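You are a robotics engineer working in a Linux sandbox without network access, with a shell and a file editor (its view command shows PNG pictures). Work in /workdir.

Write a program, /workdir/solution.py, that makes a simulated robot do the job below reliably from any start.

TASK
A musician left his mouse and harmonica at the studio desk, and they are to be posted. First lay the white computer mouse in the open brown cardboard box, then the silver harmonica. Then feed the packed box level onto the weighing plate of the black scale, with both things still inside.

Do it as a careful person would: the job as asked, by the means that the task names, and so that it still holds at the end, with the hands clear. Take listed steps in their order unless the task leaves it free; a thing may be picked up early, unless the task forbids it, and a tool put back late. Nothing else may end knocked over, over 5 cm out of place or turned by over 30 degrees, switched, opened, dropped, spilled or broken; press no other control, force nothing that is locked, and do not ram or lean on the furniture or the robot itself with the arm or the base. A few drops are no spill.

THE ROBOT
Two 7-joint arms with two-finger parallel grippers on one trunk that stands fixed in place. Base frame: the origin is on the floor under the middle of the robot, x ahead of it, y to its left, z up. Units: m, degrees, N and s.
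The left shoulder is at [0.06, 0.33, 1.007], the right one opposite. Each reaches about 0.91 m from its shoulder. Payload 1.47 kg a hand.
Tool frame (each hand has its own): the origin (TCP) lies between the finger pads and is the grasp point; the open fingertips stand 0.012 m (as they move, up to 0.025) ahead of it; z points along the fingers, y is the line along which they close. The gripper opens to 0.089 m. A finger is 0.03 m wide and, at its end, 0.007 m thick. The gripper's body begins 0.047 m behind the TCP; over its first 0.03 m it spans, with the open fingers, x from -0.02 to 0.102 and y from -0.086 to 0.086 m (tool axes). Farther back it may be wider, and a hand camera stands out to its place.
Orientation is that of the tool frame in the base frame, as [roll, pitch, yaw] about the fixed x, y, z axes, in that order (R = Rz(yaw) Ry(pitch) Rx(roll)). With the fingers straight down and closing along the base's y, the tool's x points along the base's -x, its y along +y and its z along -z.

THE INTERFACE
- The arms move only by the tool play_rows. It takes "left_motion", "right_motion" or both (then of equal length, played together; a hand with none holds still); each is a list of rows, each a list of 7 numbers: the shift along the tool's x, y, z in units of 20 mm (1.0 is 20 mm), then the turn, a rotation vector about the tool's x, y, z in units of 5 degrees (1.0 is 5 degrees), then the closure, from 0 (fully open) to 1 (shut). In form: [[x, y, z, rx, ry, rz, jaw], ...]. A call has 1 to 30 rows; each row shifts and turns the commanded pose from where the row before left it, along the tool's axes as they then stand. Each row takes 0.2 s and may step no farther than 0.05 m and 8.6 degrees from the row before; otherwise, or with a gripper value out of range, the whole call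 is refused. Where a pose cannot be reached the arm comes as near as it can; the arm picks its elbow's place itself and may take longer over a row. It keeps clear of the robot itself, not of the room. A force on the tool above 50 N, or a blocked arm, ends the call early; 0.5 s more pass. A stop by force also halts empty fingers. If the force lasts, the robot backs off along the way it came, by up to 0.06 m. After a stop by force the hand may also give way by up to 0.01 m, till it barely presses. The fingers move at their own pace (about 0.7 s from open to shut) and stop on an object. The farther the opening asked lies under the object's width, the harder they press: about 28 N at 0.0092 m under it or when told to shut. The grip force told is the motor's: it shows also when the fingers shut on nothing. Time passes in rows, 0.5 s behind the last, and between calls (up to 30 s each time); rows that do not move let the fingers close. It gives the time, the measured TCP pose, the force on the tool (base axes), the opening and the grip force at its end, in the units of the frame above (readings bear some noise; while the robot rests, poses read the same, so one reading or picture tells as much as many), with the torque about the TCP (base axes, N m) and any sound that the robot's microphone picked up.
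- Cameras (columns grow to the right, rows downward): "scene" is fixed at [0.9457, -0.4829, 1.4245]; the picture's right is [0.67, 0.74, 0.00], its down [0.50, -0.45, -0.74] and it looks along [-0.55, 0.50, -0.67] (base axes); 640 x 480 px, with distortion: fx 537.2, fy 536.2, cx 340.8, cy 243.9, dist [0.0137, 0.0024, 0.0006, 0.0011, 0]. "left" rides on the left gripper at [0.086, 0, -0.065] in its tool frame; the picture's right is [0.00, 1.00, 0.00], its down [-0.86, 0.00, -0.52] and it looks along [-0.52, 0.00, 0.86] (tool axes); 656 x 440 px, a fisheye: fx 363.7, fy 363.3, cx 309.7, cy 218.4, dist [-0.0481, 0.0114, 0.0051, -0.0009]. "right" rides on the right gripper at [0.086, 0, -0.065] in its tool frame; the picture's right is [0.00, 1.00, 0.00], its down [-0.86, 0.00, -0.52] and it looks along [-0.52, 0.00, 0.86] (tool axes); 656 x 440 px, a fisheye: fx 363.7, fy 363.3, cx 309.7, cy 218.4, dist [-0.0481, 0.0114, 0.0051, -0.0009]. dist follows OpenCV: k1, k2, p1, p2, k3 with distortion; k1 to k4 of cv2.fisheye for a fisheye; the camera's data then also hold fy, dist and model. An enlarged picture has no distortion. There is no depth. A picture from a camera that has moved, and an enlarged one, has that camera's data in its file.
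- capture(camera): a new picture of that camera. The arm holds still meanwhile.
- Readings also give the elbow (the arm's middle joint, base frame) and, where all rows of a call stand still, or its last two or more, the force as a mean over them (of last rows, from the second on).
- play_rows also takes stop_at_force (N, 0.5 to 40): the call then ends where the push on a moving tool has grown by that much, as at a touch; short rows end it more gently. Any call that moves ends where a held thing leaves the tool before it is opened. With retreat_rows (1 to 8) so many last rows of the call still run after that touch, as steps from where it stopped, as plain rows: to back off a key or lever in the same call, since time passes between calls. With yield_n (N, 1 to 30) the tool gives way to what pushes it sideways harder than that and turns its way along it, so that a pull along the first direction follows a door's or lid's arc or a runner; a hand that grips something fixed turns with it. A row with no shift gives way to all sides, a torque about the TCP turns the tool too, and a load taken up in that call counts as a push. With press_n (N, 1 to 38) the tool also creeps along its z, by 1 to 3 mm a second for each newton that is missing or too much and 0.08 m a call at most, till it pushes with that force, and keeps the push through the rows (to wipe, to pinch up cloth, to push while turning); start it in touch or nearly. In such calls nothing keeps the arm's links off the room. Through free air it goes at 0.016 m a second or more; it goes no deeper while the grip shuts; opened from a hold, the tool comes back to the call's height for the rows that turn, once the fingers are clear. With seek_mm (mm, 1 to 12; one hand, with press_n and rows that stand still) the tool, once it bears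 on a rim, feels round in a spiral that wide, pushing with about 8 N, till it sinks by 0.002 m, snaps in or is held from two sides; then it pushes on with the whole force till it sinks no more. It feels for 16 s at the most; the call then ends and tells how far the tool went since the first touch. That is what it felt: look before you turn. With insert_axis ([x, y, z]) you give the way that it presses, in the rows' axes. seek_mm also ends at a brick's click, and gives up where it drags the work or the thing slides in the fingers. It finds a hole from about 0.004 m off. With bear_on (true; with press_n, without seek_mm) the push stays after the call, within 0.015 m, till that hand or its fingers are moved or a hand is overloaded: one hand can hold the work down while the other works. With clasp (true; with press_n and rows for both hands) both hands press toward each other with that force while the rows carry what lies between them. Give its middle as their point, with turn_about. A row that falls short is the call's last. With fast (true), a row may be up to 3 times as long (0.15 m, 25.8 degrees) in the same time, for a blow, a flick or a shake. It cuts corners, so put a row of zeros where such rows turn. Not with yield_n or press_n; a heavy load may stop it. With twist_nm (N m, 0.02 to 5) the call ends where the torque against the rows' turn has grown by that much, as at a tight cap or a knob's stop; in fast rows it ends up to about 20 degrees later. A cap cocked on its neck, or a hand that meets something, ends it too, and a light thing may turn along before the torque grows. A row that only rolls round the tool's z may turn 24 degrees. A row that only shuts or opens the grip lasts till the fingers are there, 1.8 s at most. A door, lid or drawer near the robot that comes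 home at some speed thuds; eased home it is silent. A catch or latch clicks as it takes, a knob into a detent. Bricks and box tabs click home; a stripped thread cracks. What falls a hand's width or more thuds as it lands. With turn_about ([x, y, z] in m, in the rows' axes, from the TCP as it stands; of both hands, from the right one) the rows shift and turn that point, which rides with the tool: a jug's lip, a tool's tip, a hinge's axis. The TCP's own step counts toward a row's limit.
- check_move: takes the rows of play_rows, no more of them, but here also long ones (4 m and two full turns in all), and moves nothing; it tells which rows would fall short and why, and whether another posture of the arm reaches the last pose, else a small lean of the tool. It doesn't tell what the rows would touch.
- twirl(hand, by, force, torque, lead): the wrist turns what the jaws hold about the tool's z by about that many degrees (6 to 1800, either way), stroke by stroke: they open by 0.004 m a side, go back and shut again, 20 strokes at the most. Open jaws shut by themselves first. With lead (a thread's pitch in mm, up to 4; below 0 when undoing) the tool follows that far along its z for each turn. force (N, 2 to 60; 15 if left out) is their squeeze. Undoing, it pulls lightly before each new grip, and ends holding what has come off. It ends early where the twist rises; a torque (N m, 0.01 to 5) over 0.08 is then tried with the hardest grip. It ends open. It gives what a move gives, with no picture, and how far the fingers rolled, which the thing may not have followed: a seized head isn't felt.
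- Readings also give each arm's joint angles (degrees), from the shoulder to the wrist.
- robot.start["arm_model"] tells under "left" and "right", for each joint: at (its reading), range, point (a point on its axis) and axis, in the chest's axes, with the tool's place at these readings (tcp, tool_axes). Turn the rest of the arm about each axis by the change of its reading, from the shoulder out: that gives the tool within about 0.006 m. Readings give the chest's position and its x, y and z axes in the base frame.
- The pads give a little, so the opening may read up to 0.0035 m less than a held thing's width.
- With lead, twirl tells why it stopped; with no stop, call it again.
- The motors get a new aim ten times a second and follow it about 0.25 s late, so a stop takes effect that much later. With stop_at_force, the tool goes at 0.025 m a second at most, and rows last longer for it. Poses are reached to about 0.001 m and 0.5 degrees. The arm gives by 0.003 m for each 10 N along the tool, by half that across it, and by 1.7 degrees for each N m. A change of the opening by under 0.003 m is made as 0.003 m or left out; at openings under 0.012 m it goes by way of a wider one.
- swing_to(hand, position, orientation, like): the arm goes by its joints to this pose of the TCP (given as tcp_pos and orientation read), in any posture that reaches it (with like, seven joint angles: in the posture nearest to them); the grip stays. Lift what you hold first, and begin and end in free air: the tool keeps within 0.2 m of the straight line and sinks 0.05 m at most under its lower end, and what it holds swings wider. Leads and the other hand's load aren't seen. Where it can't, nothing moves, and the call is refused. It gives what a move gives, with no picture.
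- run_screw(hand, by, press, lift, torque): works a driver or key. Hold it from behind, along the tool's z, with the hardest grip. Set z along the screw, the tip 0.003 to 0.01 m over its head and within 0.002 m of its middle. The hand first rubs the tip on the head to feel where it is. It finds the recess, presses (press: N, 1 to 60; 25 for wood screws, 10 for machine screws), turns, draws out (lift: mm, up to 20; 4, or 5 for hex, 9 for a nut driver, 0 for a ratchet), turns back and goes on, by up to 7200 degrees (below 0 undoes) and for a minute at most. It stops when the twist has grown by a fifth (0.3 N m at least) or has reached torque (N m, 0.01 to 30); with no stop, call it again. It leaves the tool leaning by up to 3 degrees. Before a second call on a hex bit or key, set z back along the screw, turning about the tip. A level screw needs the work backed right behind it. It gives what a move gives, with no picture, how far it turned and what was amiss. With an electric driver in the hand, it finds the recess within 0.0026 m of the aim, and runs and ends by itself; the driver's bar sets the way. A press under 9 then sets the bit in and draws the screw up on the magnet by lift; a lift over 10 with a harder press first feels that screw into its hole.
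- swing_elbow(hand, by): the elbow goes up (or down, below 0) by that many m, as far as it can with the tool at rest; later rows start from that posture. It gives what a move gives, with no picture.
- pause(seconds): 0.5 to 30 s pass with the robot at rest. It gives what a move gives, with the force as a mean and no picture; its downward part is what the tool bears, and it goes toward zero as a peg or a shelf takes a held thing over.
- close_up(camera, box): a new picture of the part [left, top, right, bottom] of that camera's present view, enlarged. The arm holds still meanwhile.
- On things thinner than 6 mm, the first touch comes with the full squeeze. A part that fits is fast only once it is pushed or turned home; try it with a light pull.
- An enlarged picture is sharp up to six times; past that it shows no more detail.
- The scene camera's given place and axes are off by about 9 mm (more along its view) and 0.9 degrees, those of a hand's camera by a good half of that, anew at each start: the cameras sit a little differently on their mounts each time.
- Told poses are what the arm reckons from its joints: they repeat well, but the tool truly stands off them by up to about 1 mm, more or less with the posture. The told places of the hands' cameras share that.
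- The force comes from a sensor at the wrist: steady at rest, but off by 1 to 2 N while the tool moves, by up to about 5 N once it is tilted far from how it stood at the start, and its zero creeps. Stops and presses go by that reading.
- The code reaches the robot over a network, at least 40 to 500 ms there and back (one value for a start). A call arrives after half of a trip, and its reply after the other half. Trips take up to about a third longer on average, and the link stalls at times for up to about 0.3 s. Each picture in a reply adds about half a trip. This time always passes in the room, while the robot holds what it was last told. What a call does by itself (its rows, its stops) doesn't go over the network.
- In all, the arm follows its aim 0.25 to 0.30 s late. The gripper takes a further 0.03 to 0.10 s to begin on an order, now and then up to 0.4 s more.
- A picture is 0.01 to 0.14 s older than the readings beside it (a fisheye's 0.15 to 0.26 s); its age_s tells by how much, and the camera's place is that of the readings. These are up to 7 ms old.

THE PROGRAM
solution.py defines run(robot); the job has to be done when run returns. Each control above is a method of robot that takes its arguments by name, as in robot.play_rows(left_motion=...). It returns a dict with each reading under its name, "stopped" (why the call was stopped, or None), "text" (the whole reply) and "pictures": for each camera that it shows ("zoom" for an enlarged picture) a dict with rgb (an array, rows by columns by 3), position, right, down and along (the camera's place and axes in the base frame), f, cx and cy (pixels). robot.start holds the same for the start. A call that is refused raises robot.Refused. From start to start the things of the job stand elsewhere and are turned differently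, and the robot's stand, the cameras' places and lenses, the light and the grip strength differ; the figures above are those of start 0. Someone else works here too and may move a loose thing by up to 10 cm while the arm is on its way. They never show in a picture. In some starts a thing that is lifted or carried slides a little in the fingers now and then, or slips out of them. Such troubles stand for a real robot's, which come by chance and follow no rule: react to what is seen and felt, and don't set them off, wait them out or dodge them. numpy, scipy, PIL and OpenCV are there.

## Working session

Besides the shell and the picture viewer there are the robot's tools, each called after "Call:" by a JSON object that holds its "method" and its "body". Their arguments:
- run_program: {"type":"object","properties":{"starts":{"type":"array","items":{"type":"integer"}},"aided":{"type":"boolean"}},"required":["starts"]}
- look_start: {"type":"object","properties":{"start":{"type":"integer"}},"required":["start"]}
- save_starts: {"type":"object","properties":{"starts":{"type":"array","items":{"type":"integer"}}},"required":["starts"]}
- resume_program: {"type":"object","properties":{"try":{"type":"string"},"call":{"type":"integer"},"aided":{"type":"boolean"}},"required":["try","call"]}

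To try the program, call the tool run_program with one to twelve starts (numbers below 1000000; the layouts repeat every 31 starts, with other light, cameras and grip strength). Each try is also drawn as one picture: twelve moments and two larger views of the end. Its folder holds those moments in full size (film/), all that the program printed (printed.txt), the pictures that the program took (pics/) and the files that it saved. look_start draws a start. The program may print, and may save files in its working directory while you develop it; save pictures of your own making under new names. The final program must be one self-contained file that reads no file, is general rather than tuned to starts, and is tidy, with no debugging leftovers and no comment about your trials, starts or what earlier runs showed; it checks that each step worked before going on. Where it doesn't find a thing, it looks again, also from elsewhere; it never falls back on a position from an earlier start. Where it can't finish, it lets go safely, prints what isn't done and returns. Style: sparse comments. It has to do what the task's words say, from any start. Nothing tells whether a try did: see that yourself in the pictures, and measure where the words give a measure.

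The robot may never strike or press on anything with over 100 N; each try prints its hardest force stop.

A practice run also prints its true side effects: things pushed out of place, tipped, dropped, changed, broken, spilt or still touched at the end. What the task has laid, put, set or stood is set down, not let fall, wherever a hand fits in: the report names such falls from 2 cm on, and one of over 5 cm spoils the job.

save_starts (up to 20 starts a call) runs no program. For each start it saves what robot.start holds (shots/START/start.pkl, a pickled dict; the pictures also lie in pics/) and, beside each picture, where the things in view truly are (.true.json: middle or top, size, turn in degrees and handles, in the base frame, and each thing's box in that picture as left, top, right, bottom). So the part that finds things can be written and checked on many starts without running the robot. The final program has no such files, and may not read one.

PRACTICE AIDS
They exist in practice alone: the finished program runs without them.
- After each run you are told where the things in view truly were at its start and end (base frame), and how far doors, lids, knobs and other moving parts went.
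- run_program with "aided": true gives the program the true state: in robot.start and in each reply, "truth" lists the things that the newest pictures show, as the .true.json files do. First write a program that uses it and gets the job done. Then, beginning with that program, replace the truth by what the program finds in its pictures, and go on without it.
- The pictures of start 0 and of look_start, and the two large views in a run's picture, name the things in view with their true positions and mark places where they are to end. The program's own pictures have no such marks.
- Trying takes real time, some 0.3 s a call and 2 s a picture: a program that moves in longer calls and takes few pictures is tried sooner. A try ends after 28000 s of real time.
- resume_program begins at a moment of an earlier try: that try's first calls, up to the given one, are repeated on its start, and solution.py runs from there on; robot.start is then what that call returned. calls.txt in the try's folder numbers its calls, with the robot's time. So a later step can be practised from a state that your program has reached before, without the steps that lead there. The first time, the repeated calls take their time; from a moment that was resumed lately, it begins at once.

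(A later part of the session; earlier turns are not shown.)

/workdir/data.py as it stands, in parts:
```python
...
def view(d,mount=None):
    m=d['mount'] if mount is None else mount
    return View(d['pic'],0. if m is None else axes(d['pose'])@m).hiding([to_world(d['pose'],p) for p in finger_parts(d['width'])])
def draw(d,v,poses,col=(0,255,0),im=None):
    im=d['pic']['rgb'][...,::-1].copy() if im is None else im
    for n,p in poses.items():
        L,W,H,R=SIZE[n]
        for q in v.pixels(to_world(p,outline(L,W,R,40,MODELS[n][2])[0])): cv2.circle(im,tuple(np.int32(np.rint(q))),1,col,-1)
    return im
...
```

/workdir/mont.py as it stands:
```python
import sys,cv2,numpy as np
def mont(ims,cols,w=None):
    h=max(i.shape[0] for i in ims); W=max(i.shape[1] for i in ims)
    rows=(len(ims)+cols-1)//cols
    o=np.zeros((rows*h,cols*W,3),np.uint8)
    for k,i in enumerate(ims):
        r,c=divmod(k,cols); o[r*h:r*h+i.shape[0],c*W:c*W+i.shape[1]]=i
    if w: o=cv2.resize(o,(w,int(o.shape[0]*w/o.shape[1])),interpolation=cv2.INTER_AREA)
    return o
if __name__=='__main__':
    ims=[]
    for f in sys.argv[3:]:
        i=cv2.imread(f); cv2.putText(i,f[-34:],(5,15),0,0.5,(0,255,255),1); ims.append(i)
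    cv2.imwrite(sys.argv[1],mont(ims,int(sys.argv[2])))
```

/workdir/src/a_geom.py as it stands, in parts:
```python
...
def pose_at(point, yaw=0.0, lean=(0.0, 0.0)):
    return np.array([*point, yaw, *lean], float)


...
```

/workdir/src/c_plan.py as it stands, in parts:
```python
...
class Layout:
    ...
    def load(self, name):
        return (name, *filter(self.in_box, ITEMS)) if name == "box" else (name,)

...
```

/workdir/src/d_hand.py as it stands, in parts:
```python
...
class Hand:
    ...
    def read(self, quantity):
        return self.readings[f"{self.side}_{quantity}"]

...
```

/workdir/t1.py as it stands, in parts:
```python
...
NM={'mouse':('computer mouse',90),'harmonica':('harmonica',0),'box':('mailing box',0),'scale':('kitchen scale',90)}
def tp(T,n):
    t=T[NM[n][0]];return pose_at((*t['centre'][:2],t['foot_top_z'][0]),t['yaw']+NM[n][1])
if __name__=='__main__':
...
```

```bash
cd /workdir && cat > lg.py <<'E'
import sys,re
# lg.py run t0 t1 : compact move log
r=sys.argv[1];t0=float(sys.argv[2]) if len(sys.argv)>2 else 0;t1=float(sys.argv[3]) if len(sys.argv)>3 else 1e9;t=0
for l in open('runs/%s/moves.txt'%r):
    if l[0]!='#':
        t=float(l.split()[0])
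        m=re.match(r'(\S+ \S \S+ \S+) -> (\[.*?\]) miss (\[.*?\]) (w\S+) F(\[.*?\]) J(\[.*?\]) (.*)',l)
        p=eval(m[2]);ms=eval(m[3]);F=eval(m[5])
        s=m[1]+' %.3f %.3f %.3f %.0f %.0f %.0f '%tuple(p)+m[4]
        if max(map(abs,ms))>2: s+=' miss '+' '.join('%.0f'%x for x in ms)+' J'+' '.join('%.0f'%x for x in eval(m[6]))
        if max(map(abs,F))>3: s+=' F'+m[5]
        s+=' '+m[7][:int(sys.argv[4]) if len(sys.argv)>4 else 20]
    else:
        s=re.sub(r'\[([^\]]*)\]',lambda m:' '.join('%.3g'%x for x in eval(m[0])),l.strip()).replace('search ','',1)
    if t0<=t<=t1: print(s)
E
python3 lg.py 010_start48 170 | grep -v 'look_from\|travel' | head -60
```

```text
179.1 r close_in n1 0.588 -0.076 0.980 61 -0 0 w0.0245 
180.5 r close_in n3 0.589 -0.076 0.884 61 0 -0 w0.0245 
# box confirm look 25 0.571 0.042 0.76 61.8 0 0 q0.69 seen0.51 ERR 32 60 0 1
182.9 r rise n4 0.589 -0.076 0.980 61 0 -0 w0.0245 
# box search_desk look 27 0.537 -0.019 0.76 60.8 0 0 q0.91 seen1.00 ERR -2 -1 0 -0
# scale search_desk look 27 0.548 -0.25 0.76 -0.171 0 0 q0.92 seen1.00 ERR -2 0 0 -0
# mouse search_desk look 27 0.557 0.003 0.763 152 0 0 q0.99 seen1.00 ERR 2 -4 0 -0
# harmonica search_desk look 27 0.515 -0.056 0.763 151 0 0 q0.94 seen1.00 ERR -1 0 0 0
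203.1 r close_in n1 0.589 -0.077 0.981 61 -0 -0 w0.0235 
204.5 r close_in n3 0.588 -0.077 0.883 61 -0 0 w0.0235 
# box confirm look 28 0.565 0.031 0.76 61.6 0 0 q0.69 seen0.53 ERR 26 49 0 1
207.0 r rise n4 0.589 -0.077 0.980 61 -0 -0 w0.0235 
# box search_desk look 30 0.536 -0.019 0.76 61 0 0 q0.93 seen1.00 ERR -3 -1 0 0
# scale search_desk look 30 0.547 -0.25 0.76 0.114 0 0 q0.93 seen1.00 ERR -3 0 0 0
# mouse search_desk look 30 0.556 0.003 0.763 151 0 0 q0.99 seen1.00 ERR 1 -4 0 -1
# harmonica search_desk look 30 0.515 -0.056 0.763 152 0 0 q0.93 seen1.00 ERR -1 0 0 1
226.9 r close_in n1 0.588 -0.076 0.981 61 0 0 w0.0235 
228.4 r close_in n3 0.589 -0.076 0.883 61 -0 -0 w0.0235 
# box confirm look 31 0.571 0.042 0.76 60.7 0 0 q0.70 seen0.51 ERR 32 60 0 -0
230.9 r rise n4 0.589 -0.076 0.981 61 -0 -0 w0.0235 
# box search_desk look 33 0.538 -0.021 0.76 61.4 0 0 q0.93 seen1.00 ERR -1 -3 0 0
# scale search_desk look 33 0.547 -0.25 0.76 -0.167 0 0 q0.93 seen1.00 ERR -3 0 0 -0
# mouse search_desk look 33 0.557 0.003 0.763 151 0 0 q0.99 seen1.00 ERR 2 -4 0 -1
# harmonica search_desk look 33 0.515 -0.056 0.763 151 0 0 q0.94 seen1.00 ERR -1 0 0 0
251.1 r close_in n1 0.591 -0.076 0.981 62 0 -0 w0.0235 
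252.5 r close_in n3 0.592 -0.078 0.884 61 -0 0 w0.0235 
# box confirm look 34 0.563 0.029 0.76 60.8 0 0 q0.70 seen0.55 ERR 24 47 0 -0
254.9 r rise n4 0.592 -0.078 0.979 61 -0 0 w0.0235 
# box search_desk look 36 0.538 -0.021 0.76 60.8 0 0 q0.93 seen1.00 ERR -1 -3 0 -0
# scale search_desk look 36 0.547 -0.25 0.76 0.062 0 0 q0.93 seen1.00 ERR -3 0 0 0
# mouse search_desk look 36 0.556 0.003 0.763 150 0 0 q0.99 seen1.00 ERR 1 -4 0 -2
# harmonica search_desk look 36 0.515 -0.056 0.763 151 0 0 q0.94 seen1.00 ERR -1 0 0 0
275.2 r close_in n1 0.590 -0.078 0.980 61 0 0 w0.0240 
276.7 r close_in n3 0.590 -0.078 0.883 61 -0 -0 w0.0240 
# box confirm look 37 0.538 -0.018 0.76 61.3 0 0 q0.63 seen0.61 ERR -1 0 0 0
278.6 r take n1 0.591 -0.074 0.844 61 -0 -0 w0.0240 
282.2 r take n14 0.590 -0.074 0.792 61 -0 -0 w0.0240 
284.1 r take n1 0.591 -0.074 0.793 62 0 -0 w0.0027 
287.9 r carry n15 0.639 -0.274 0.832 90 0 -0 w0.0027 
# scale follow_scale look 39 0.542 -0.249 0.76 -2.08 0 0 q0.81 seen0.53 ERR -8 1 0 -2
298.4 r carry n1 0.639 -0.274 0.833 90 0 0 w0.0027 
302.1 r lower n16 0.640 -0.274 0.811 90 -0 0 w0.0027 miss 0 0 8 0 -0 0 J29 35 -28 99 20 51 -98 stopped in row 14 (r
303.3 r release n1 0.639 -0.274 0.811 90 -0 -0 w0.0240 
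305.5 r rise n6 0.639 -0.274 0.980 90 -0 -0 w0.0240 
# box search_desk look 41 0.563 -0.251 0.778 90.4 0 0 q0.91 seen1.00 ERR -3 -1 0 0
# scale search_desk look 41 0.547 -0.25 0.76 0.185 0 0 q0.94 seen0.50 ERR -3 0 0 0
# mouse search_desk look 41 0.568 -0.22 0.781 180 0 0 q1.00 seen1.00 ERR 0 0 0 -1
# harmonica search_desk look 41 0.562 -0.293 0.781 180 0 0 q0.90 seen1.00 ERR -2 0 0 0
```

```bash
cd /workdir && python3 lg.py 010_start54 60 | grep -v 'look_from\|search_desk' | head -90
```

```text
62.5 l lower n24 0.599 0.078 0.791 98 12 2 w0.0580 miss 0 0 5 -0 0 -0 J175 -53 -132 84 -48 72 152 stopped in row 23 (l
64.7 l release n1 0.599 0.078 0.791 98 12 2 w0.0785 
67.1 l rise n6 0.599 0.078 0.980 98 12 1 w0.0785 
76.8 l travel n37 0.539 0.180 1.121 -180 0 0 w0.0785 
81.8 r travel n9 0.538 -0.170 1.120 180 0 0 w0.0887 
89.2 l travel n9 0.320 0.320 1.100 -152 0 -0 w0.0887 
100.0 r travel n39 0.822 -0.045 0.981 -87 11 -33 w0.0887 
102.5 r close_in n1 0.822 -0.045 0.980 -87 11 -33 w0.0405 
104.2 r close_in n3 0.821 -0.046 0.893 -87 11 -33 w0.0405 
# harmonica confirm look 16 0.841 -0.069 0.76 107 0 0 q0.81 seen1.00 ERR 3 2 0 -0
106.9 r drag n1 0.822 -0.046 0.893 -87 11 -33 w0.0000 
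108.4 r drag n2 0.826 -0.041 0.834 -87 11 -34 w0.0000 
112.7 r drag n19 0.827 -0.040 0.804 -87 11 -33 w0.0000 miss 1 0 8 -0 0 -0 J31 66 -18 58 26 24 95 stopped in row 17 (r
118.3 r drag n23 0.758 -0.109 0.804 -87 11 -33 w0.0000 F[0.9, 1.0, 4.3] 
120.7 r rise n6 0.757 -0.111 0.975 -87 11 -33 w0.0000 miss -1 -2 -5 -0 -0 0 J36 32 -22 89 23 28 90 
122.1 r rise n2 0.758 -0.111 0.981 -87 11 -33 w0.0000 
131.7 r travel n37 0.538 -0.170 1.120 180 -0 -0 w0.0000 
137.0 l travel n9 0.538 0.180 1.120 -180 0 -0 w0.0887 
144.0 l travel n11 0.321 0.438 1.100 -128 -0 -0 w0.0887 
147.2 r travel n10 0.733 -0.135 0.979 123 -20 -13 w0.0887 
149.1 r close_in n1 0.733 -0.134 0.980 123 -20 -13 w0.0416 
151.0 r close_in n3 0.758 -0.128 0.883 123 -20 -13 w0.0416 
# harmonica confirm look 19 0.763 -0.128 0.76 110 0 0 q0.92 seen1.00 ERR -12 9 0 -13
153.8 r take n2 0.756 -0.118 0.860 115 -22 -10 w0.0416 miss -1 -7 16 5 1 -2 J27 74 -13 21 -11 84 -91 
155.8 r rise n5 0.718 -0.130 0.979 115 -22 -10 w0.0416 
159.1 r travel n11 0.540 -0.170 1.121 180 -0 -0 w0.0416 
165.0 l travel n11 0.540 0.180 1.120 -180 0 -0 w0.0887 
171.6 l travel n11 0.320 0.425 1.100 -130 -0 -0 w0.0887 
180.3 r travel n33 0.740 -0.144 0.980 -56 -20 -13 w0.0887 
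182.0 r close_in n1 0.740 -0.145 0.980 -56 -20 -13 w0.0416 
183.6 r close_in n3 0.762 -0.138 0.884 -56 -20 -13 w0.0416 
# harmonica confirm look 22 0.77 -0.143 0.76 124 0 0 q0.96 seen0.92 ERR -5 -6 0 1
186.5 r take n2 0.766 -0.138 0.843 -56 -20 -13 w0.0416 
190.4 r take n14 0.767 -0.139 0.793 -56 -20 -13 w0.0416 
192.8 r take n1 0.767 -0.139 0.794 -56 -20 -13 w0.0253 
198.3 r carry n21 0.525 0.086 0.845 -81 -24 -4 w0.0253 
# box follow_box look 24 0.572 0.09 0.76 9.91 0 0 q0.85 seen0.66 ERR 2 2 0 1
200.8 r carry n1 0.528 0.088 0.846 -80 -24 -4 w0.0253 
205.3 r lower n23 0.528 0.089 0.801 -80 -23 -4 w0.0249 miss 0 1 13 0 0 -0 J67 60 -35 61 10 78 121 stopped in row 17 (r
207.6 r release n1 0.528 0.089 0.801 -80 -24 -4 w0.0420 
209.9 r rise n6 0.516 0.078 0.980 -80 -24 -4 w0.0420 
219.1 r travel n35 0.539 -0.169 1.121 180 0 0 w0.0420 
224.7 l travel n11 0.538 0.180 1.120 -180 0 -0 w0.0887 
231.8 r travel n12 0.320 -0.470 1.100 122 0 -0 w0.0887 
238.1 l travel n26 0.558 0.009 0.981 8 -0 -0 w0.0887 
239.8 l close_in n1 0.558 0.008 0.981 8 -0 -0 w0.0239 
241.3 l close_in n3 0.557 0.008 0.884 8 -0 0 w0.0239 
# box confirm look 28 0.57 0.089 0.76 9.06 0 0 q0.53 seen0.71 ERR 0 1 0 0
244.1 l take n2 0.559 0.014 0.842 9 0 -0 w0.0239 
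247.9 l take n14 0.558 0.012 0.794 9 -0 0 w0.0239 
250.4 l take n1 0.558 0.012 0.794 9 -0 0 w0.0029 
254.5 l carry n22 0.549 -0.076 0.834 -53 0 0 w0.0029 miss 7 54 0 38 0 0 J176 -82 -89 77 -82 93 20 
258.7 l carry n15 0.558 0.012 0.832 9 -0 -0 w0.0029 
265.1 l lower n29 0.558 0.012 0.794 9 0 -0 w0.0029 miss 0 -0 9 -0 0 0 J159 -81 -93 92 -82 87 80 stopped in row 27 (l
266.8 l release n1 0.558 0.012 0.795 9 0 -0 w0.0239 
269.2 l rise n6 0.558 0.013 0.980 9 0 -0 w0.0239 
275.5 l travel n26 0.543 0.181 1.118 -180 -0 0 w0.0239 miss 1 1 -2 0 -0 0 J149 -70 -53 78 -74 128 -120 
281.6 r travel n12 0.542 -0.169 1.120 180 0 0 w0.0887 
290.4 r travel n12 0.321 -0.470 1.101 122 -0 -0 w0.0887 
296.6 l travel n26 0.557 0.010 0.979 8 0 0 w0.0887 
298.3 l close_in n1 0.557 0.010 0.979 8 0 0 w0.0236 
300.0 l close_in n3 0.558 0.010 0.883 8 0 -0 w0.0236 
# box confirm look 32 0.572 0.089 0.76 8.51 0 0 q0.56 seen0.70 ERR 1 1 0 -0
303.3 l take n1 0.560 0.012 0.844 8 -0 -0 w0.0236 
307.3 l take n14 0.560 0.013 0.793 9 -0 0 w0.0236 
309.5 l take n1 0.559 0.013 0.793 9 -0 0 w0.0029 
313.8 l carry n23 0.549 -0.074 0.833 -52 0 0 w0.0029 miss 7 55 -0 38 0 0 J175 -82 -89 77 -82 93 21 
317.9 l carry n15 0.560 0.012 0.834 8 0 -0 w0.0029 
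323.3 l lower n30 0.560 0.013 0.802 8 0 -1 w0.0029 miss 0 0 17 0 0 -0 J159 -82 -91 92 -83 89 79 stopped in row 22 (l
324.8 l release n1 0.560 0.013 0.802 8 -0 -0 w0.0239 
326.9 l rise n6 0.561 0.013 0.980 8 0 -0 w0.0239 
333.2 l travel n26 0.540 0.180 1.119 -180 -0 -0 w0.0239 
339.6 r travel n12 0.540 -0.170 1.120 180 0 -0 w0.0887 
348.5 r travel n12 0.321 -0.471 1.102 122 0 0 w0.0887 
354.8 l travel n26 0.559 0.010 0.980 8 0 0 w0.0887 
356.4 l close_in n1 0.559 0.010 0.980 8 0 0 w0.0236 
358.0 l close_in n3 0.558 0.008 0.883 8 -0 -0 w0.0236 
# box confirm look 36 0.574 0.089 0.76 8.35 0 0 q0.53 seen0.71 ERR 1 0 0 0
361.6 l take n2 0.561 0.013 0.843 8 -0 0 w0.0236 
365.6 l take n14 0.561 0.014 0.794 8 0 -0 w0.0236 
367.8 l take n1 0.561 0.014 0.794 8 0 -0 w0.0029 
372.0 l carry n23 0.551 -0.074 0.834 -52 0 0 w0.0029 miss 8 56 0 38 0 0 J176 -81 -90 77 -81 93 20 
376.2 l carry n15 0.560 0.013 0.833 8 -0 -0 w0.0029 
381.5 l lower n29 0.561 0.013 0.801 8 0 -1 w0.0029 miss 0 0 16 0 0 -1 J159 -81 -92 92 -82 88 79 stopped in row 22 (l
383.0 l release n1 0.561 0.013 0.801 8 -0 -0 w0.0239 
385.2 l rise n6 0.561 0.013 0.980 8 -0 -0 w0.0239 
391.5 l travel n26 0.539 0.180 1.121 -180 0 -0 w0.0239 
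397.5 r travel n12 0.540 -0.169 1.120 180 0 0 w0.0887 
405.9 l travel n11 0.320 0.413 1.100 -132 -0 0 w0.0887 
409.6 r travel n13 0.480 0.073 0.980 98 0 -0 w0.0887 
```

```bash
cd /workdir && cat > sh.py <<'E'
exec(open('data.py').read())
# sh.py run:look,look ... -> v/a.png with truth (green)
ims=[]
for a in sys.argv[1:]:
    r,ks=a.split(':')
    for k in ks.split(','):
        d=pickle.load(open('runs/%s/look%03d.pkl'%(r,int(k)),'rb'));d['pic']['rgb']=cv2.imdecode(d['pic'].pop('png'),1)
        v=view(d);T={}
        for n,(nm,o) in NM.items():
            t=d['truth'].get(nm)
            if t: T[n]=pose_at((*t['centre'][:2],t['foot_top_z'][0]),t['yaw']+o)
        im=draw(d,v,T);cv2.putText(im,'%s %s %s t%.0f'%(r,k,d['tags'][0],d['t']),(5,15),0,0.5,(0,255,255),1);ims.append(im)
cv2.imwrite('v/a.png',mont(ims,2 if len(ims)>1 else 1))
E
grep -n NM t1.py | head -3; python3 sh.py 010_start48:25,37 010_start54:19,28
```

```text
7:NM={'mouse':('computer mouse',90),'harmonica':('harmonica',0),'box':('mailing box',0),'scale':('kitchen scale',90)}
9:    t=T[NM[n][0]];return pose_at((*t['centre'][:2],t['foot_top_z'][0]),t['yaw']+NM[n][1])
21:            for n in NM:
```

View /workdir/v/a.png

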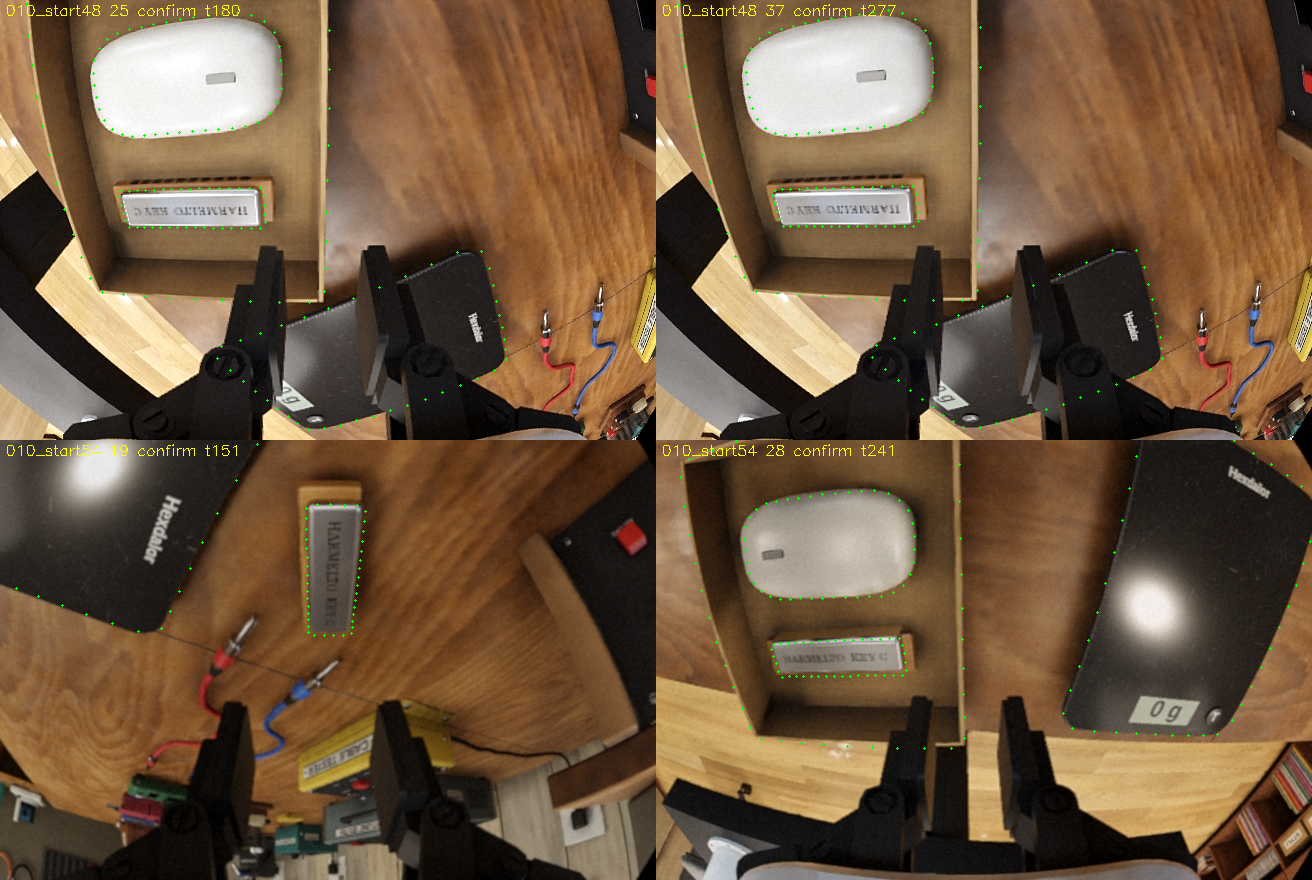

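```bash
cd /workdir && python3 lg.py 010_start49 60 330 | grep -v 'look_from\|travel\|scale search_desk\|close_in' | head -90
```

```text
# box follow_box look 15 0.511 -0.084 0.76 168 0 0 q0.75 seen0.50 ERR 2 2 0 0
66.6 l carry n19 0.538 -0.090 0.841 78 -0 0 w0.0580 
# box follow_box look 16 0.507 -0.084 0.76 168 0 0 q0.73 seen0.61 ERR -2 2 0 -0
68.1 l carry n1 0.535 -0.089 0.842 78 0 -0 w0.0580 
73.4 l lower n24 0.535 -0.090 0.789 78 -0 -0 w0.0580 miss 0 -1 6 0 -0 -0 J60 46 -24 84 21 54 107 stopped in row 23 (l
74.7 l release n1 0.534 -0.090 0.789 78 0 0 w0.0780 
76.6 l rise n6 0.534 -0.089 0.979 78 0 0 w0.0780 
# box search_desk look 19 0.511 -0.09 0.76 168 0 0 q0.81 seen1.00 ERR 2 -4 0 -0
# mouse search_desk look 19 0.54 -0.088 0.763 76.3 0 0 q0.99 seen1.00 ERR 4 -4 0 -1
# harmonica search_desk look 19 0.758 -0.166 0.76 9.68 0 0 q0.89 seen1.00 ERR 5 -5 0 -2
# harmonica confirm look 20 0.749 -0.157 0.76 12.5 0 0 q0.88 seen1.00 ERR -4 4 0 0
111.2 r take n2 0.720 -0.164 0.843 12 5 -23 w0.0424 
114.7 r take n14 0.720 -0.164 0.793 13 5 -23 w0.0424 
116.2 r take n1 0.720 -0.164 0.793 13 5 -23 w0.0252 
122.0 r carry n25 0.462 -0.110 0.845 78 24 -5 w0.0252 
# box follow_box look 22 0.518 -0.11 0.76 78.2 0 0 q0.84 seen0.53 ERR 9 -24 0 -90
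# box follow_box look 23 0.518 -0.11 0.76 78.2 0 0 q0.84 seen0.53 ERR 9 -24 0 -90
137.2 r carry n21 0.497 -0.061 0.847 -11 -5 -23 w0.0248 
# box follow_box look 24 0.507 -0.083 0.76 168 0 0 q0.80 seen0.62 ERR -2 3 0 0
# box follow_box look 25 0.507 -0.083 0.76 168 0 0 q0.80 seen0.62 ERR -2 3 0 0
145.0 r carry n21 0.556 -0.062 0.846 -102 -23 5 w0.0248 
# box follow_box look 26 0.511 -0.085 0.76 -11.1 0 0 q0.66 seen0.74 ERR 2 1 0 1
146.5 r carry n1 0.560 -0.064 0.847 -101 -24 4 w0.0248 
148.9 r lower n24 0.560 -0.064 0.823 -101 -24 5 w0.0252 miss 0 -0 35 -0 -0 0 J40 42 -7 81 -13 76 140 stopped in row 9 (ri
157.2 r carry n32 0.695 -0.164 0.847 13 6 -23 w0.0248 
164.4 r lower n33 0.695 -0.164 0.794 13 6 -24 w0.0248 miss 0 1 9 -0 0 -0 J4 37 10 106 -21 14 18 stopped in row 13 (r
165.5 r release n1 0.695 -0.164 0.796 13 5 -23 w0.0420 
167.5 r rise n6 0.695 -0.164 0.980 13 5 -23 w0.0420 
# box search_desk look 28 0.512 -0.09 0.76 168 0 0 q0.82 seen1.00 ERR 3 -4 0 -0
# mouse search_desk look 28 0.54 -0.087 0.763 76.6 0 0 q0.99 seen1.00 ERR 4 -3 0 -0
# harmonica search_desk look 28 0.731 -0.16 0.76 13.6 0 0 q0.93 seen1.00 ERR 3 -4 0 1
# harmonica confirm look 29 0.725 -0.156 0.76 13.1 0 0 q0.88 seen1.00 ERR -3 0 0 0
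199.2 r take n2 0.708 -0.161 0.843 13 5 -23 w0.0416 
202.7 r take n14 0.707 -0.159 0.792 13 5 -23 w0.0416 
204.1 r take n1 0.707 -0.159 0.793 13 6 -23 w0.0252 
208.9 r carry n24 0.511 -0.110 0.846 78 23 -5 w0.0072 miss 46 -12 0 0 -0 0 J-45 24 66 132 -2 26 -60 stopped in row 22 (r
210.2 r release n1 0.512 -0.111 0.846 78 23 -5 w0.0424 
211.8 r rise n5 0.511 -0.110 0.981 78 23 -5 w0.0424 
# box search_desk look 32 0.514 -0.09 0.76 168 0 0 q0.82 seen1.00 ERR 4 -3 0 0
# mouse search_desk look 32 0.54 -0.087 0.763 75.9 0 0 q0.99 seen1.00 ERR 4 -3 0 -1
# harmonica search_desk look 32 0.584 -0.116 0.763 80.5 0 0 q0.92 seen1.00 ERR 1 -2 0 2
# box confirm look 33 0.507 -0.081 0.76 168 0 0 q0.76 seen0.69 ERR -3 6 0 0
235.9 r take n2 0.468 -0.148 0.843 -12 -0 -0 w0.0240 
239.4 r take n14 0.468 -0.148 0.794 -12 -0 -0 w0.0240 
240.8 r take n1 0.468 -0.148 0.794 -12 0 0 w0.0032 
245.2 r carry n19 0.497 -0.279 0.835 -90 0 -0 w0.0028 
# scale follow_scale look 35 0.54 -0.284 0.76 -0.169 0 0 q0.79 seen0.71 ERR -10 16 0 -0
255.1 r carry n1 0.497 -0.280 0.833 -90 -0 -0 w0.0028 
257.7 r lower n16 0.497 -0.280 0.816 -90 -0 -0 w0.0028 miss 0 -0 12 -0 -0 -0 J-108 -21 114 133 29 42 76 stopped in row 10 (r
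258.8 r release n1 0.497 -0.280 0.816 -90 -0 0 w0.0240 
260.7 r rise n6 0.496 -0.281 0.980 -90 -0 0 w0.0240 
# box search_desk look 37 0.574 -0.312 0.778 89.5 0 0 q0.90 seen1.00 ERR 4 -4 0 -1
# mouse search_desk look 37 0.583 -0.338 0.781 -363 0 0 q0.98 seen1.00 ERR 5 -5 0 -1
# harmonica search_desk look 37 0.559 -0.395 0.781 -361 0 0 q0.69 seen1.00 ERR 1 -10 0 -1
# harmonica look_for look 37 0.559 -0.395 0.781 -361 0 0 q0.69 seen1.00 ERR 1 -10 0 -1
# harmonica search_desk look 38 0.551 -0.409 0.76 157 0 0 q0.85 seen0.73 ERR -7 -24 -21 -23
# box search_desk look 40 0.572 -0.313 0.778 89.8 0 0 q0.83 seen1.00 ERR 2 -5 0 -0
# mouse search_desk look 40 0.583 -0.338 0.781 -3.42 0 0 q0.98 seen1.00 ERR 5 -5 0 -1
# harmonica search_desk look 40 0.559 -0.396 0.781 178 0 0 q0.72 seen1.00 ERR 1 -11 0 -2
# harmonica look_for look 40 0.54 0.382 0.76 91.6 0 0 q0.72 seen1.00 ERR -18 767 -21 -88
# harmonica search_desk look 41 0.549 0.378 0.76 93.1 0 0 q0.62 seen0.73 ERR -9 763 -21 -87
# harmonica look_for look 41 0.776 -0.415 0.76 71.6 0 0 q0.66 seen1.00 ERR 218 -30 -21 72
# harmonica search_desk look 42 0.545 0.381 0.76 89 0 0 q0.68 seen1.00 ERR -13 766 -21 89
# harmonica look_for look 42 0.545 0.381 0.76 88.9 0 0 q0.68 seen1.00 ERR -13 766 -21 89
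```

View /workdir/runs/010_start49/film.png

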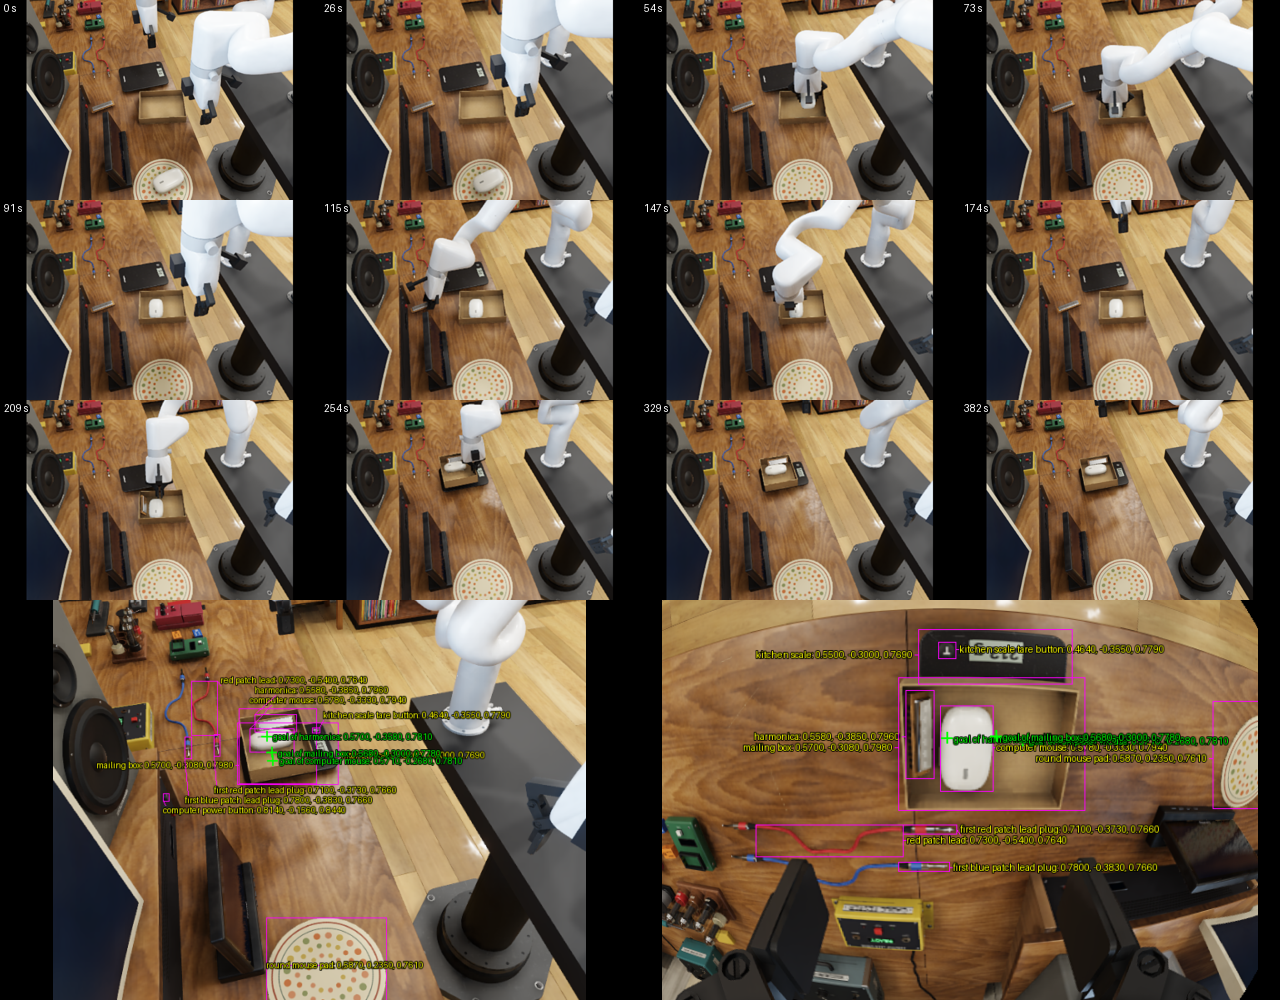

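```bash
cd /workdir && echo 43; python3 lg.py 010_start43 40 290 | grep -v 'look_from\|travel\|scale search_desk\|close_in\|rise' | head -60
```

```text
43
42.2 l take n14 0.560 0.225 0.791 12 2 -12 w0.0780 
44.1 l take n1 0.560 0.225 0.791 12 2 -12 w0.0583 
45.8 l carry n17 0.560 0.199 0.844 10 2 -12 w0.0459 miss -5 253 0 15 3 0 J36 13 -20 127 -2 30 29 stopped in row 5 (le
47.2 l release n1 0.560 0.199 0.844 10 2 -12 w0.0780 
# box search_desk look 13 0.566 -0.082 0.76 85.4 0 0 q0.93 seen1.00 ERR 1 1 0 -1
# mouse search_desk look 13 0.564 0.226 0.76 12.4 0 0 q0.92 seen1.00 ERR 1 1 -3 0
# harmonica search_desk look 13 0.701 -0.051 0.76 158 0 0 q0.92 seen1.00 ERR -4 3 0 -1
# mouse confirm look 14 0.56 0.227 0.76 10.6 0 0 q0.96 seen1.00 ERR -3 2 -3 -1
77.7 l take n2 0.558 0.227 0.841 11 2 -12 w0.0780 
81.3 l take n14 0.557 0.227 0.791 10 2 -12 w0.0780 
83.3 l take n1 0.557 0.227 0.791 10 2 -12 w0.0583 
88.0 l carry n19 0.563 -0.054 0.844 -5 -1 -12 w0.0583 
# box follow_box look 16 0.565 -0.08 0.76 85.7 0 0 q0.73 seen0.57 ERR 0 3 0 -0
89.9 l carry n1 0.564 -0.052 0.844 -4 -1 -12 w0.0583 
95.4 l lower n24 0.564 -0.052 0.791 -4 -1 -12 w0.0583 miss 0 -0 5 -0 0 -0 J41 37 -2 98 -9 36 42 stopped in row 23 (l
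97.4 l release n1 0.564 -0.052 0.791 -4 -1 -12 w0.0775 
# box search_desk look 19 0.566 -0.082 0.76 85.2 0 0 q0.94 seen1.00 ERR 1 1 0 -1
# mouse search_desk look 19 0.574 -0.051 0.763 -2.29 0 0 q0.99 seen1.00 ERR 4 2 0 1
# harmonica search_desk look 19 0.7 -0.052 0.76 157 0 0 q0.91 seen1.00 ERR -5 2 0 -2
# harmonica confirm look 20 0.705 -0.052 0.76 158 0 0 q0.93 seen1.00 ERR 0 2 0 -1
126.2 r drag n1 0.722 -0.071 0.895 128 10 -23 w0.0000 
127.6 r drag n2 0.727 -0.071 0.834 128 10 -23 w0.0000 
131.6 r drag n19 0.726 -0.070 0.804 129 10 -23 w0.0000 miss -0 1 8 0 0 0 J52 54 -40 86 57 34 -141 stopped in row 16 (r
134.9 r drag n12 0.728 -0.115 0.804 129 11 -23 w0.0000 F[0.3, 0.5, 5.9] 
# box search_desk look 22 0.566 -0.082 0.76 85.5 0 0 q0.94 seen1.00 ERR 1 1 0 -0
# mouse search_desk look 22 0.573 -0.05 0.763 -1.87 0 0 q0.99 seen1.00 ERR 3 3 0 1
# harmonica search_desk look 22 0.708 -0.099 0.76 155 0 0 q0.95 seen1.00 ERR 2 0 0 -4
# harmonica confirm look 23 0.707 -0.097 0.76 159 0 0 q0.91 seen1.00 ERR 1 2 0 -0
159.7 r take n2 0.707 -0.098 0.838 159 -0 0 w0.0424 
163.3 r take n14 0.707 -0.096 0.789 159 0 -0 w0.0424 
165.1 r take n1 0.707 -0.096 0.789 159 0 -0 w0.0251 
166.9 r carry n11 0.688 -0.101 0.842 161 -0 -0 w0.0089 miss 126 25 0 -14 -0 -0 J47 58 -49 66 42 73 -160 stopped in row 5 (ri
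168.3 r release n1 0.688 -0.101 0.842 161 -0 0 w0.0416 
# box search_desk look 26 0.566 -0.083 0.76 85.3 0 0 q0.94 seen1.00 ERR 1 0 0 -1
# mouse search_desk look 26 0.574 -0.051 0.763 -2.28 0 0 q0.99 seen1.00 ERR 4 2 0 1
# harmonica search_desk look 26 0.701 -0.111 0.76 135 0 0 q0.94 seen1.00 ERR 0 -1 0 -25
# harmonica confirm look 27 0.697 -0.124 0.76 156 0 0 q0.98 seen1.00 ERR -4 -14 0 -4
196.9 r take n3 0.697 -0.125 0.838 -24 0 0 w0.0416 
200.2 r take n14 0.697 -0.124 0.802 -24 0 -0 w0.0416 miss 0 -0 13 -0 0 -0 J52 70 -66 66 62 78 17 stopped in row 12 (r
# box search_desk look 29 0.565 -0.082 0.76 85.7 0 0 q0.94 seen1.00 ERR 0 1 0 -0
# mouse search_desk look 29 0.574 -0.05 0.763 -1.96 0 0 q0.99 seen1.00 ERR 4 3 0 1
# harmonica search_desk look 29 0.704 -0.109 0.76 157 0 0 q0.96 seen1.00 ERR 2 0 0 -3
# harmonica confirm look 30 0.702 -0.111 0.76 174 0 0 q0.99 seen1.00 ERR 0 -2 0 14
228.8 r take n3 0.702 -0.111 0.838 174 0 0 w0.0421 
232.5 r take n14 0.702 -0.111 0.789 174 -0 -0 w0.0421 
234.3 r take n1 0.702 -0.111 0.789 174 -0 -0 w0.0251 
236.3 r carry n11 0.675 -0.114 0.842 174 -0 -0 w0.0081 miss 113 12 -0 -1 -0 -0 J50 54 -50 74 42 70 -176 stopped in row 5 (ri
237.8 r release n1 0.675 -0.114 0.842 174 -0 -0 w0.0421 
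# box search_desk look 33 0.566 -0.082 0.76 85.1 0 0 q0.94 seen1.00 ERR 1 1 0 -1
# mouse search_desk look 33 0.574 -0.05 0.763 -2.33 0 0 q0.99 seen1.00 ERR 4 3 0 1
# harmonica search_desk look 33 0.7 -0.111 0.76 16.6 0 0 q0.92 seen1.00 ERR 4 0 0 2
# harmonica confirm look 34 0.693 -0.11 0.76 11 0 0 q0.96 seen1.00 ERR -3 1 0 -4
262.9 r take n2 0.691 -0.110 0.842 11 2 -12 w0.0421 
266.5 r take n14 0.690 -0.111 0.792 11 2 -12 w0.0421 
268.5 r take n1 0.690 -0.111 0.793 11 2 -12 w0.0181 
271.6 r carry n11 0.559 -0.125 0.845 -5 -1 -12 w0.0181 
# box follow_box look 36 0.563 -0.082 0.76 85.5 0 0 q0.79 seen0.63 ERR -2 1 0 -0
273.6 r carry n1 0.557 -0.126 0.845 -4 -1 -12 w0.0181 
278.3 r lower n24 0.556 -0.125 0.796 -4 -1 -12 w0.0181 miss -0 1 9 0 -0 0 J87 50 -68 118 61 44 -10 stopped in row 19 (r
280.3 r release n1 0.556 -0.126 0.795 -4 -1 -12 w0.0421 
```

```bash
cd /workdir && echo 57; python3 lg.py 010_start57 75 | grep -v 'look_from\|travel\|scale search_desk\|close_in\|rise\|mouse search_d' | head -50; echo 47; python3 lg.py 010_start47 35 190 | grep -v 'look_from\|travel\|scale search_desk\|close_in\|rise\|harmonica search_d'
```

```text
57
76.0 r lower n24 0.352 -0.090 0.794 80 0 -0 w0.0584 miss 1 1 11 -0 0 -0 J64 2 -24 148 2 30 -42 stopped in row 18 (r
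77.6 r release n1 0.352 -0.089 0.794 80 0 -0 w0.0784 
# box search_desk look 19 0.324 -0.086 0.76 171 0 0 q0.87 seen1.00 ERR 1 -1 0 1
# harmonica search_desk look 19 0.576 -0.207 0.76 56.4 0 0 q0.87 seen1.00 ERR 2 1 0 0
# harmonica confirm look 20 0.571 -0.208 0.76 56.7 0 0 q0.91 seen1.00 ERR -3 0 0 1
117.5 r drag n1 0.561 -0.213 0.895 -92 6 -24 w0.0000 
118.7 r drag n2 0.558 -0.214 0.834 -91 6 -24 w0.0000 
122.8 r drag n19 0.556 -0.214 0.803 -92 6 -24 w0.0000 miss -0 0 6 -0 0 -0 J9 15 3 141 -7 -1 110 stopped in row 17 (r
126.0 r drag n12 0.517 -0.196 0.803 -92 6 -25 w0.0000 miss 2 0 0 0 0 -0 J23 11 -8 148 -8 -5 115 F[0.1, 0.9, 5.7] 
# box search_desk look 22 0.324 -0.086 0.76 171 0 0 q0.84 seen1.00 ERR 1 -1 0 1
# harmonica search_desk look 22 0.539 -0.192 0.76 49.8 0 0 q0.94 seen1.00 ERR 3 1 0 2
# harmonica confirm look 23 0.541 -0.197 0.76 61.5 0 0 q0.93 seen1.00 ERR 5 -4 0 13
161.2 r take n2 0.540 -0.198 0.842 -118 11 -6 w0.0416 
164.2 r take n14 0.540 -0.201 0.804 -118 11 -6 w0.0416 miss -0 -1 12 0 -0 0 J21 16 -8 129 23 29 112 stopped in row 12 (r
# box search_desk look 25 0.324 -0.086 0.76 170 0 0 q0.88 seen1.00 ERR 1 -1 0 0
# harmonica search_desk look 25 0.539 -0.192 0.76 48.1 0 0 q0.91 seen1.00 ERR 2 1 0 0
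# harmonica confirm look 26 0.531 -0.19 0.76 38 0 0 q0.96 seen1.00 ERR -6 3 0 -10
200.0 r take n2 0.529 -0.192 0.842 -142 7 -9 w0.0424 
203.5 r take n14 0.529 -0.192 0.792 -142 8 -10 w0.0424 
205.1 r take n1 0.529 -0.192 0.793 -142 8 -10 w0.0252 
209.3 r carry n17 0.280 -0.080 0.843 -100 12 -2 w0.0252 
# box follow_box look 28 0.321 -0.088 0.76 171 0 0 q0.71 seen0.60 ERR -2 -3 0 1
211.0 r carry n1 0.277 -0.083 0.845 -99 12 -2 w0.0252 
215.8 r lower n24 0.277 -0.084 0.796 -99 12 -2 w0.0252 miss 0 0 9 -0 0 -0 J43 -10 7 165 27 17 123 stopped in row 20 (r
217.4 r release n1 0.277 -0.084 0.796 -99 12 -2 w0.0420 
# box search_desk look 31 0.324 -0.086 0.76 170 0 0 q0.88 seen1.00 ERR 1 -1 0 0
# harmonica search_desk look 31 0.281 -0.081 0.763 -279 0 0 q0.92 seen1.00 ERR 3 -1 0 0
# box confirm look 32 0.321 -0.086 0.76 171 0 0 q0.88 seen0.80 ERR -2 -1 0 1
246.5 l take n2 0.229 -0.071 0.843 -100 -0 -0 w0.0236 
250.1 l take n14 0.230 -0.071 0.794 -99 0 0 w0.0236 
251.8 l take n1 0.230 -0.071 0.794 -100 0 0 w0.0032 
255.5 l carry n21 0.320 -0.158 0.834 -151 0 0 w0.0000 miss -49 49 1 29 0 0 J34 28 31 106 -18 50 -77 stopped in row 15 (l
256.9 l release n1 0.320 -0.158 0.834 -151 0 0 w0.0240 
# box search_desk look 35 0.365 -0.199 0.775 135 -7.16 -1.27 q0.87 seen1.00 ERR 3 -3 15 -0
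# harmonica search_desk look 35 0.331 -0.167 0.773 48.3 -7.16 -1.27 q0.91 seen1.00 ERR 2 -1 4 2
# box confirm look 36 0.364 -0.199 0.774 135 -6.76 -0.855 q0.94 seen0.84 ERR 2 -3 14 0
282.1 r take n2 0.305 -0.241 0.865 135 2 8 w0.0236 
285.7 r take n14 0.305 -0.240 0.815 135 2 8 w0.0236 
287.5 r take n1 0.305 -0.240 0.815 135 2 8 w0.0028 
290.9 r carry n13 0.296 -0.291 0.836 90 12 0 w0.0028 
# scale follow_scale look 38 0.346 -0.295 0.76 0.103 0 0 q0.76 seen0.65 ERR -4 5 0 0
300.6 r carry n1 0.296 -0.291 0.836 90 12 -0 w0.0028 
304.3 r lower n17 0.296 -0.290 0.812 90 12 -0 w0.0028 miss -0 0 6 0 -0 -0 J54 -62 -72 170 -57 57 -51 stopped in row 15 (r
305.4 r release n1 0.296 -0.290 0.812 90 12 -0 w0.0240 
# box search_desk look 40 0.371 -0.296 0.778 90.4 0 0 q0.83 seen1.00 ERR 1 0 0 0
# harmonica search_desk look 40 0.371 -0.25 0.781 1.8 0 0 q0.88 seen1.00 ERR 2 1 0 -0
47
35.5 l take n1 0.568 0.277 0.788 -168 -0 -0 w0.0583 
39.3 l carry n15 0.500 0.061 0.841 -110 0 -0 w0.0580 
# box follow_box look 12 0.551 0.063 0.76 68.6 0 0 q0.86 seen0.45 ERR 24 13 0 89
# box follow_box look 13 0.551 0.063 0.76 68.6 0 0 q0.86 seen0.45 ERR 24 13 0 89
54.2 l carry n19 0.541 0.037 0.841 -22 0 0 w0.0580 
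# box follow_box look 14 0.529 0.053 0.76 160 0 0 q0.71 seen0.49 ERR 2 3 0 0
# box follow_box look 15 0.529 0.053 0.76 160 0 0 q0.71 seen0.49 ERR 2 3 0 0
61.6 l carry n19 0.555 0.044 0.842 -109 -0 0 w0.0583 
# box follow_box look 16 0.552 0.063 0.76 69.9 0 0 q0.68 seen0.48 ERR 25 13 0 90
# box follow_box look 17 0.552 0.063 0.76 69.9 0 0 q0.68 seen0.48 ERR 25 13 0 90
69.1 l carry n19 0.542 0.037 0.841 -20 -0 -0 w0.0583 
# box follow_box look 18 0.528 0.054 0.76 160 0 0 q0.66 seen0.49 ERR 1 4 0 -0
# box follow_box look 19 0.528 0.054 0.76 160 0 0 q0.66 seen0.49 ERR 1 4 0 -0
79.5 l carry n31 0.569 0.277 0.842 -168 0 -0 w0.0583 
86.5 l lower n33 0.569 0.277 0.791 -168 0 -1 w0.0583 miss 0 -0 11 -0 -0 -0 J28 24 -22 119 14 39 -172 stopped in row 12 (l
87.5 l release n1 0.569 0.277 0.791 -168 0 -0 w0.0779 
# box search_desk look 21 0.526 0.051 0.76 340 0 0 q0.81 seen1.00 ERR -1 1 0 -0
# mouse search_desk look 21 0.587 0.28 0.76 11.1 0 0 q0.92 seen1.00 ERR 2 2 -3 1
# mouse confirm look 22 0.586 0.28 0.76 10.3 0 0 q0.96 seen1.00 ERR 1 2 -3 0
112.7 l take n2 0.586 0.280 0.838 -170 0 -0 w0.0779 
116.2 l take n14 0.585 0.280 0.788 -170 -0 0 w0.0779 
117.6 l take n1 0.585 0.280 0.788 -170 -0 0 w0.0583 
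119.6 l carry n15 0.558 0.210 0.841 -151 0 0 w0.0461 miss 58 150 0 -40 0 0 J33 18 -20 117 9 47 -143 stopped in row 7 (le
120.7 l release n1 0.558 0.210 0.841 -151 0 0 w0.0779 
# box search_desk look 25 0.531 0.051 0.76 339 0 0 q0.80 seen1.00 ERR 4 1 0 -1
# mouse search_desk look 25 0.571 0.243 0.76 16.6 0 0 q0.92 seen1.00 ERR 2 1 -3 -0
# mouse confirm look 26 0.572 0.244 0.76 16.4 0 0 q0.94 seen1.00 ERR 3 2 -3 -1
138.8 l take n2 0.572 0.244 0.838 -163 -0 0 w0.0779 
142.2 l take n14 0.572 0.244 0.787 -164 -0 0 w0.0779 
143.7 l take n1 0.573 0.243 0.787 -164 -0 0 w0.0583 
145.2 l carry n15 0.565 0.225 0.841 -158 -0 -0 w0.0461 miss 60 164 -0 -47 -0 -0 J31 19 -21 116 9 46 -153 stopped in row 5 (le
146.2 l release n1 0.565 0.224 0.841 -158 -0 -0 w0.0779 
# box search_desk look 29 0.525 0.052 0.76 339 0 0 q0.79 seen1.00 ERR -2 2 0 -1
# mouse search_desk look 29 0.57 0.242 0.76 13.7 0 0 q0.92 seen1.00 ERR 1 1 -3 -0
# mouse confirm look 30 0.571 0.243 0.76 16.1 0 0 q0.94 seen1.00 ERR 2 2 -3 2
164.4 l take n2 0.571 0.243 0.837 -164 0 0 w0.0779 
167.8 l take n14 0.571 0.242 0.787 -164 0 -0 w0.0779 
169.3 l take n1 0.571 0.242 0.788 -164 -0 -0 w0.0580 
173.0 l carry n15 0.499 0.062 0.841 -111 -0 -0 w0.0580 
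# box follow_box look 32 0.527 0.053 0.76 340 0 0 q0.79 seen0.57 ERR 0 3 0 -0
174.4 l carry n1 0.500 0.062 0.840 -110 -0 -0 w0.0580 
179.6 l lower n23 0.501 0.063 0.788 -110 0 0 w0.0580 miss 1 0 6 -0 0 0 J51 25 -21 117 14 40 -88 stopped in row 23 (l
180.9 l release n1 0.501 0.063 0.788 -110 0 0 w0.0779 
# box search_desk look 35 0.53 0.05 0.76 159 0 0 q0.80 seen1.00 ERR 3 0 0 -1
# mouse search_desk look 35 0.501 0.059 0.763 68.8 0 0 q0.99 seen1.00 ERR 1 0 0 1
```

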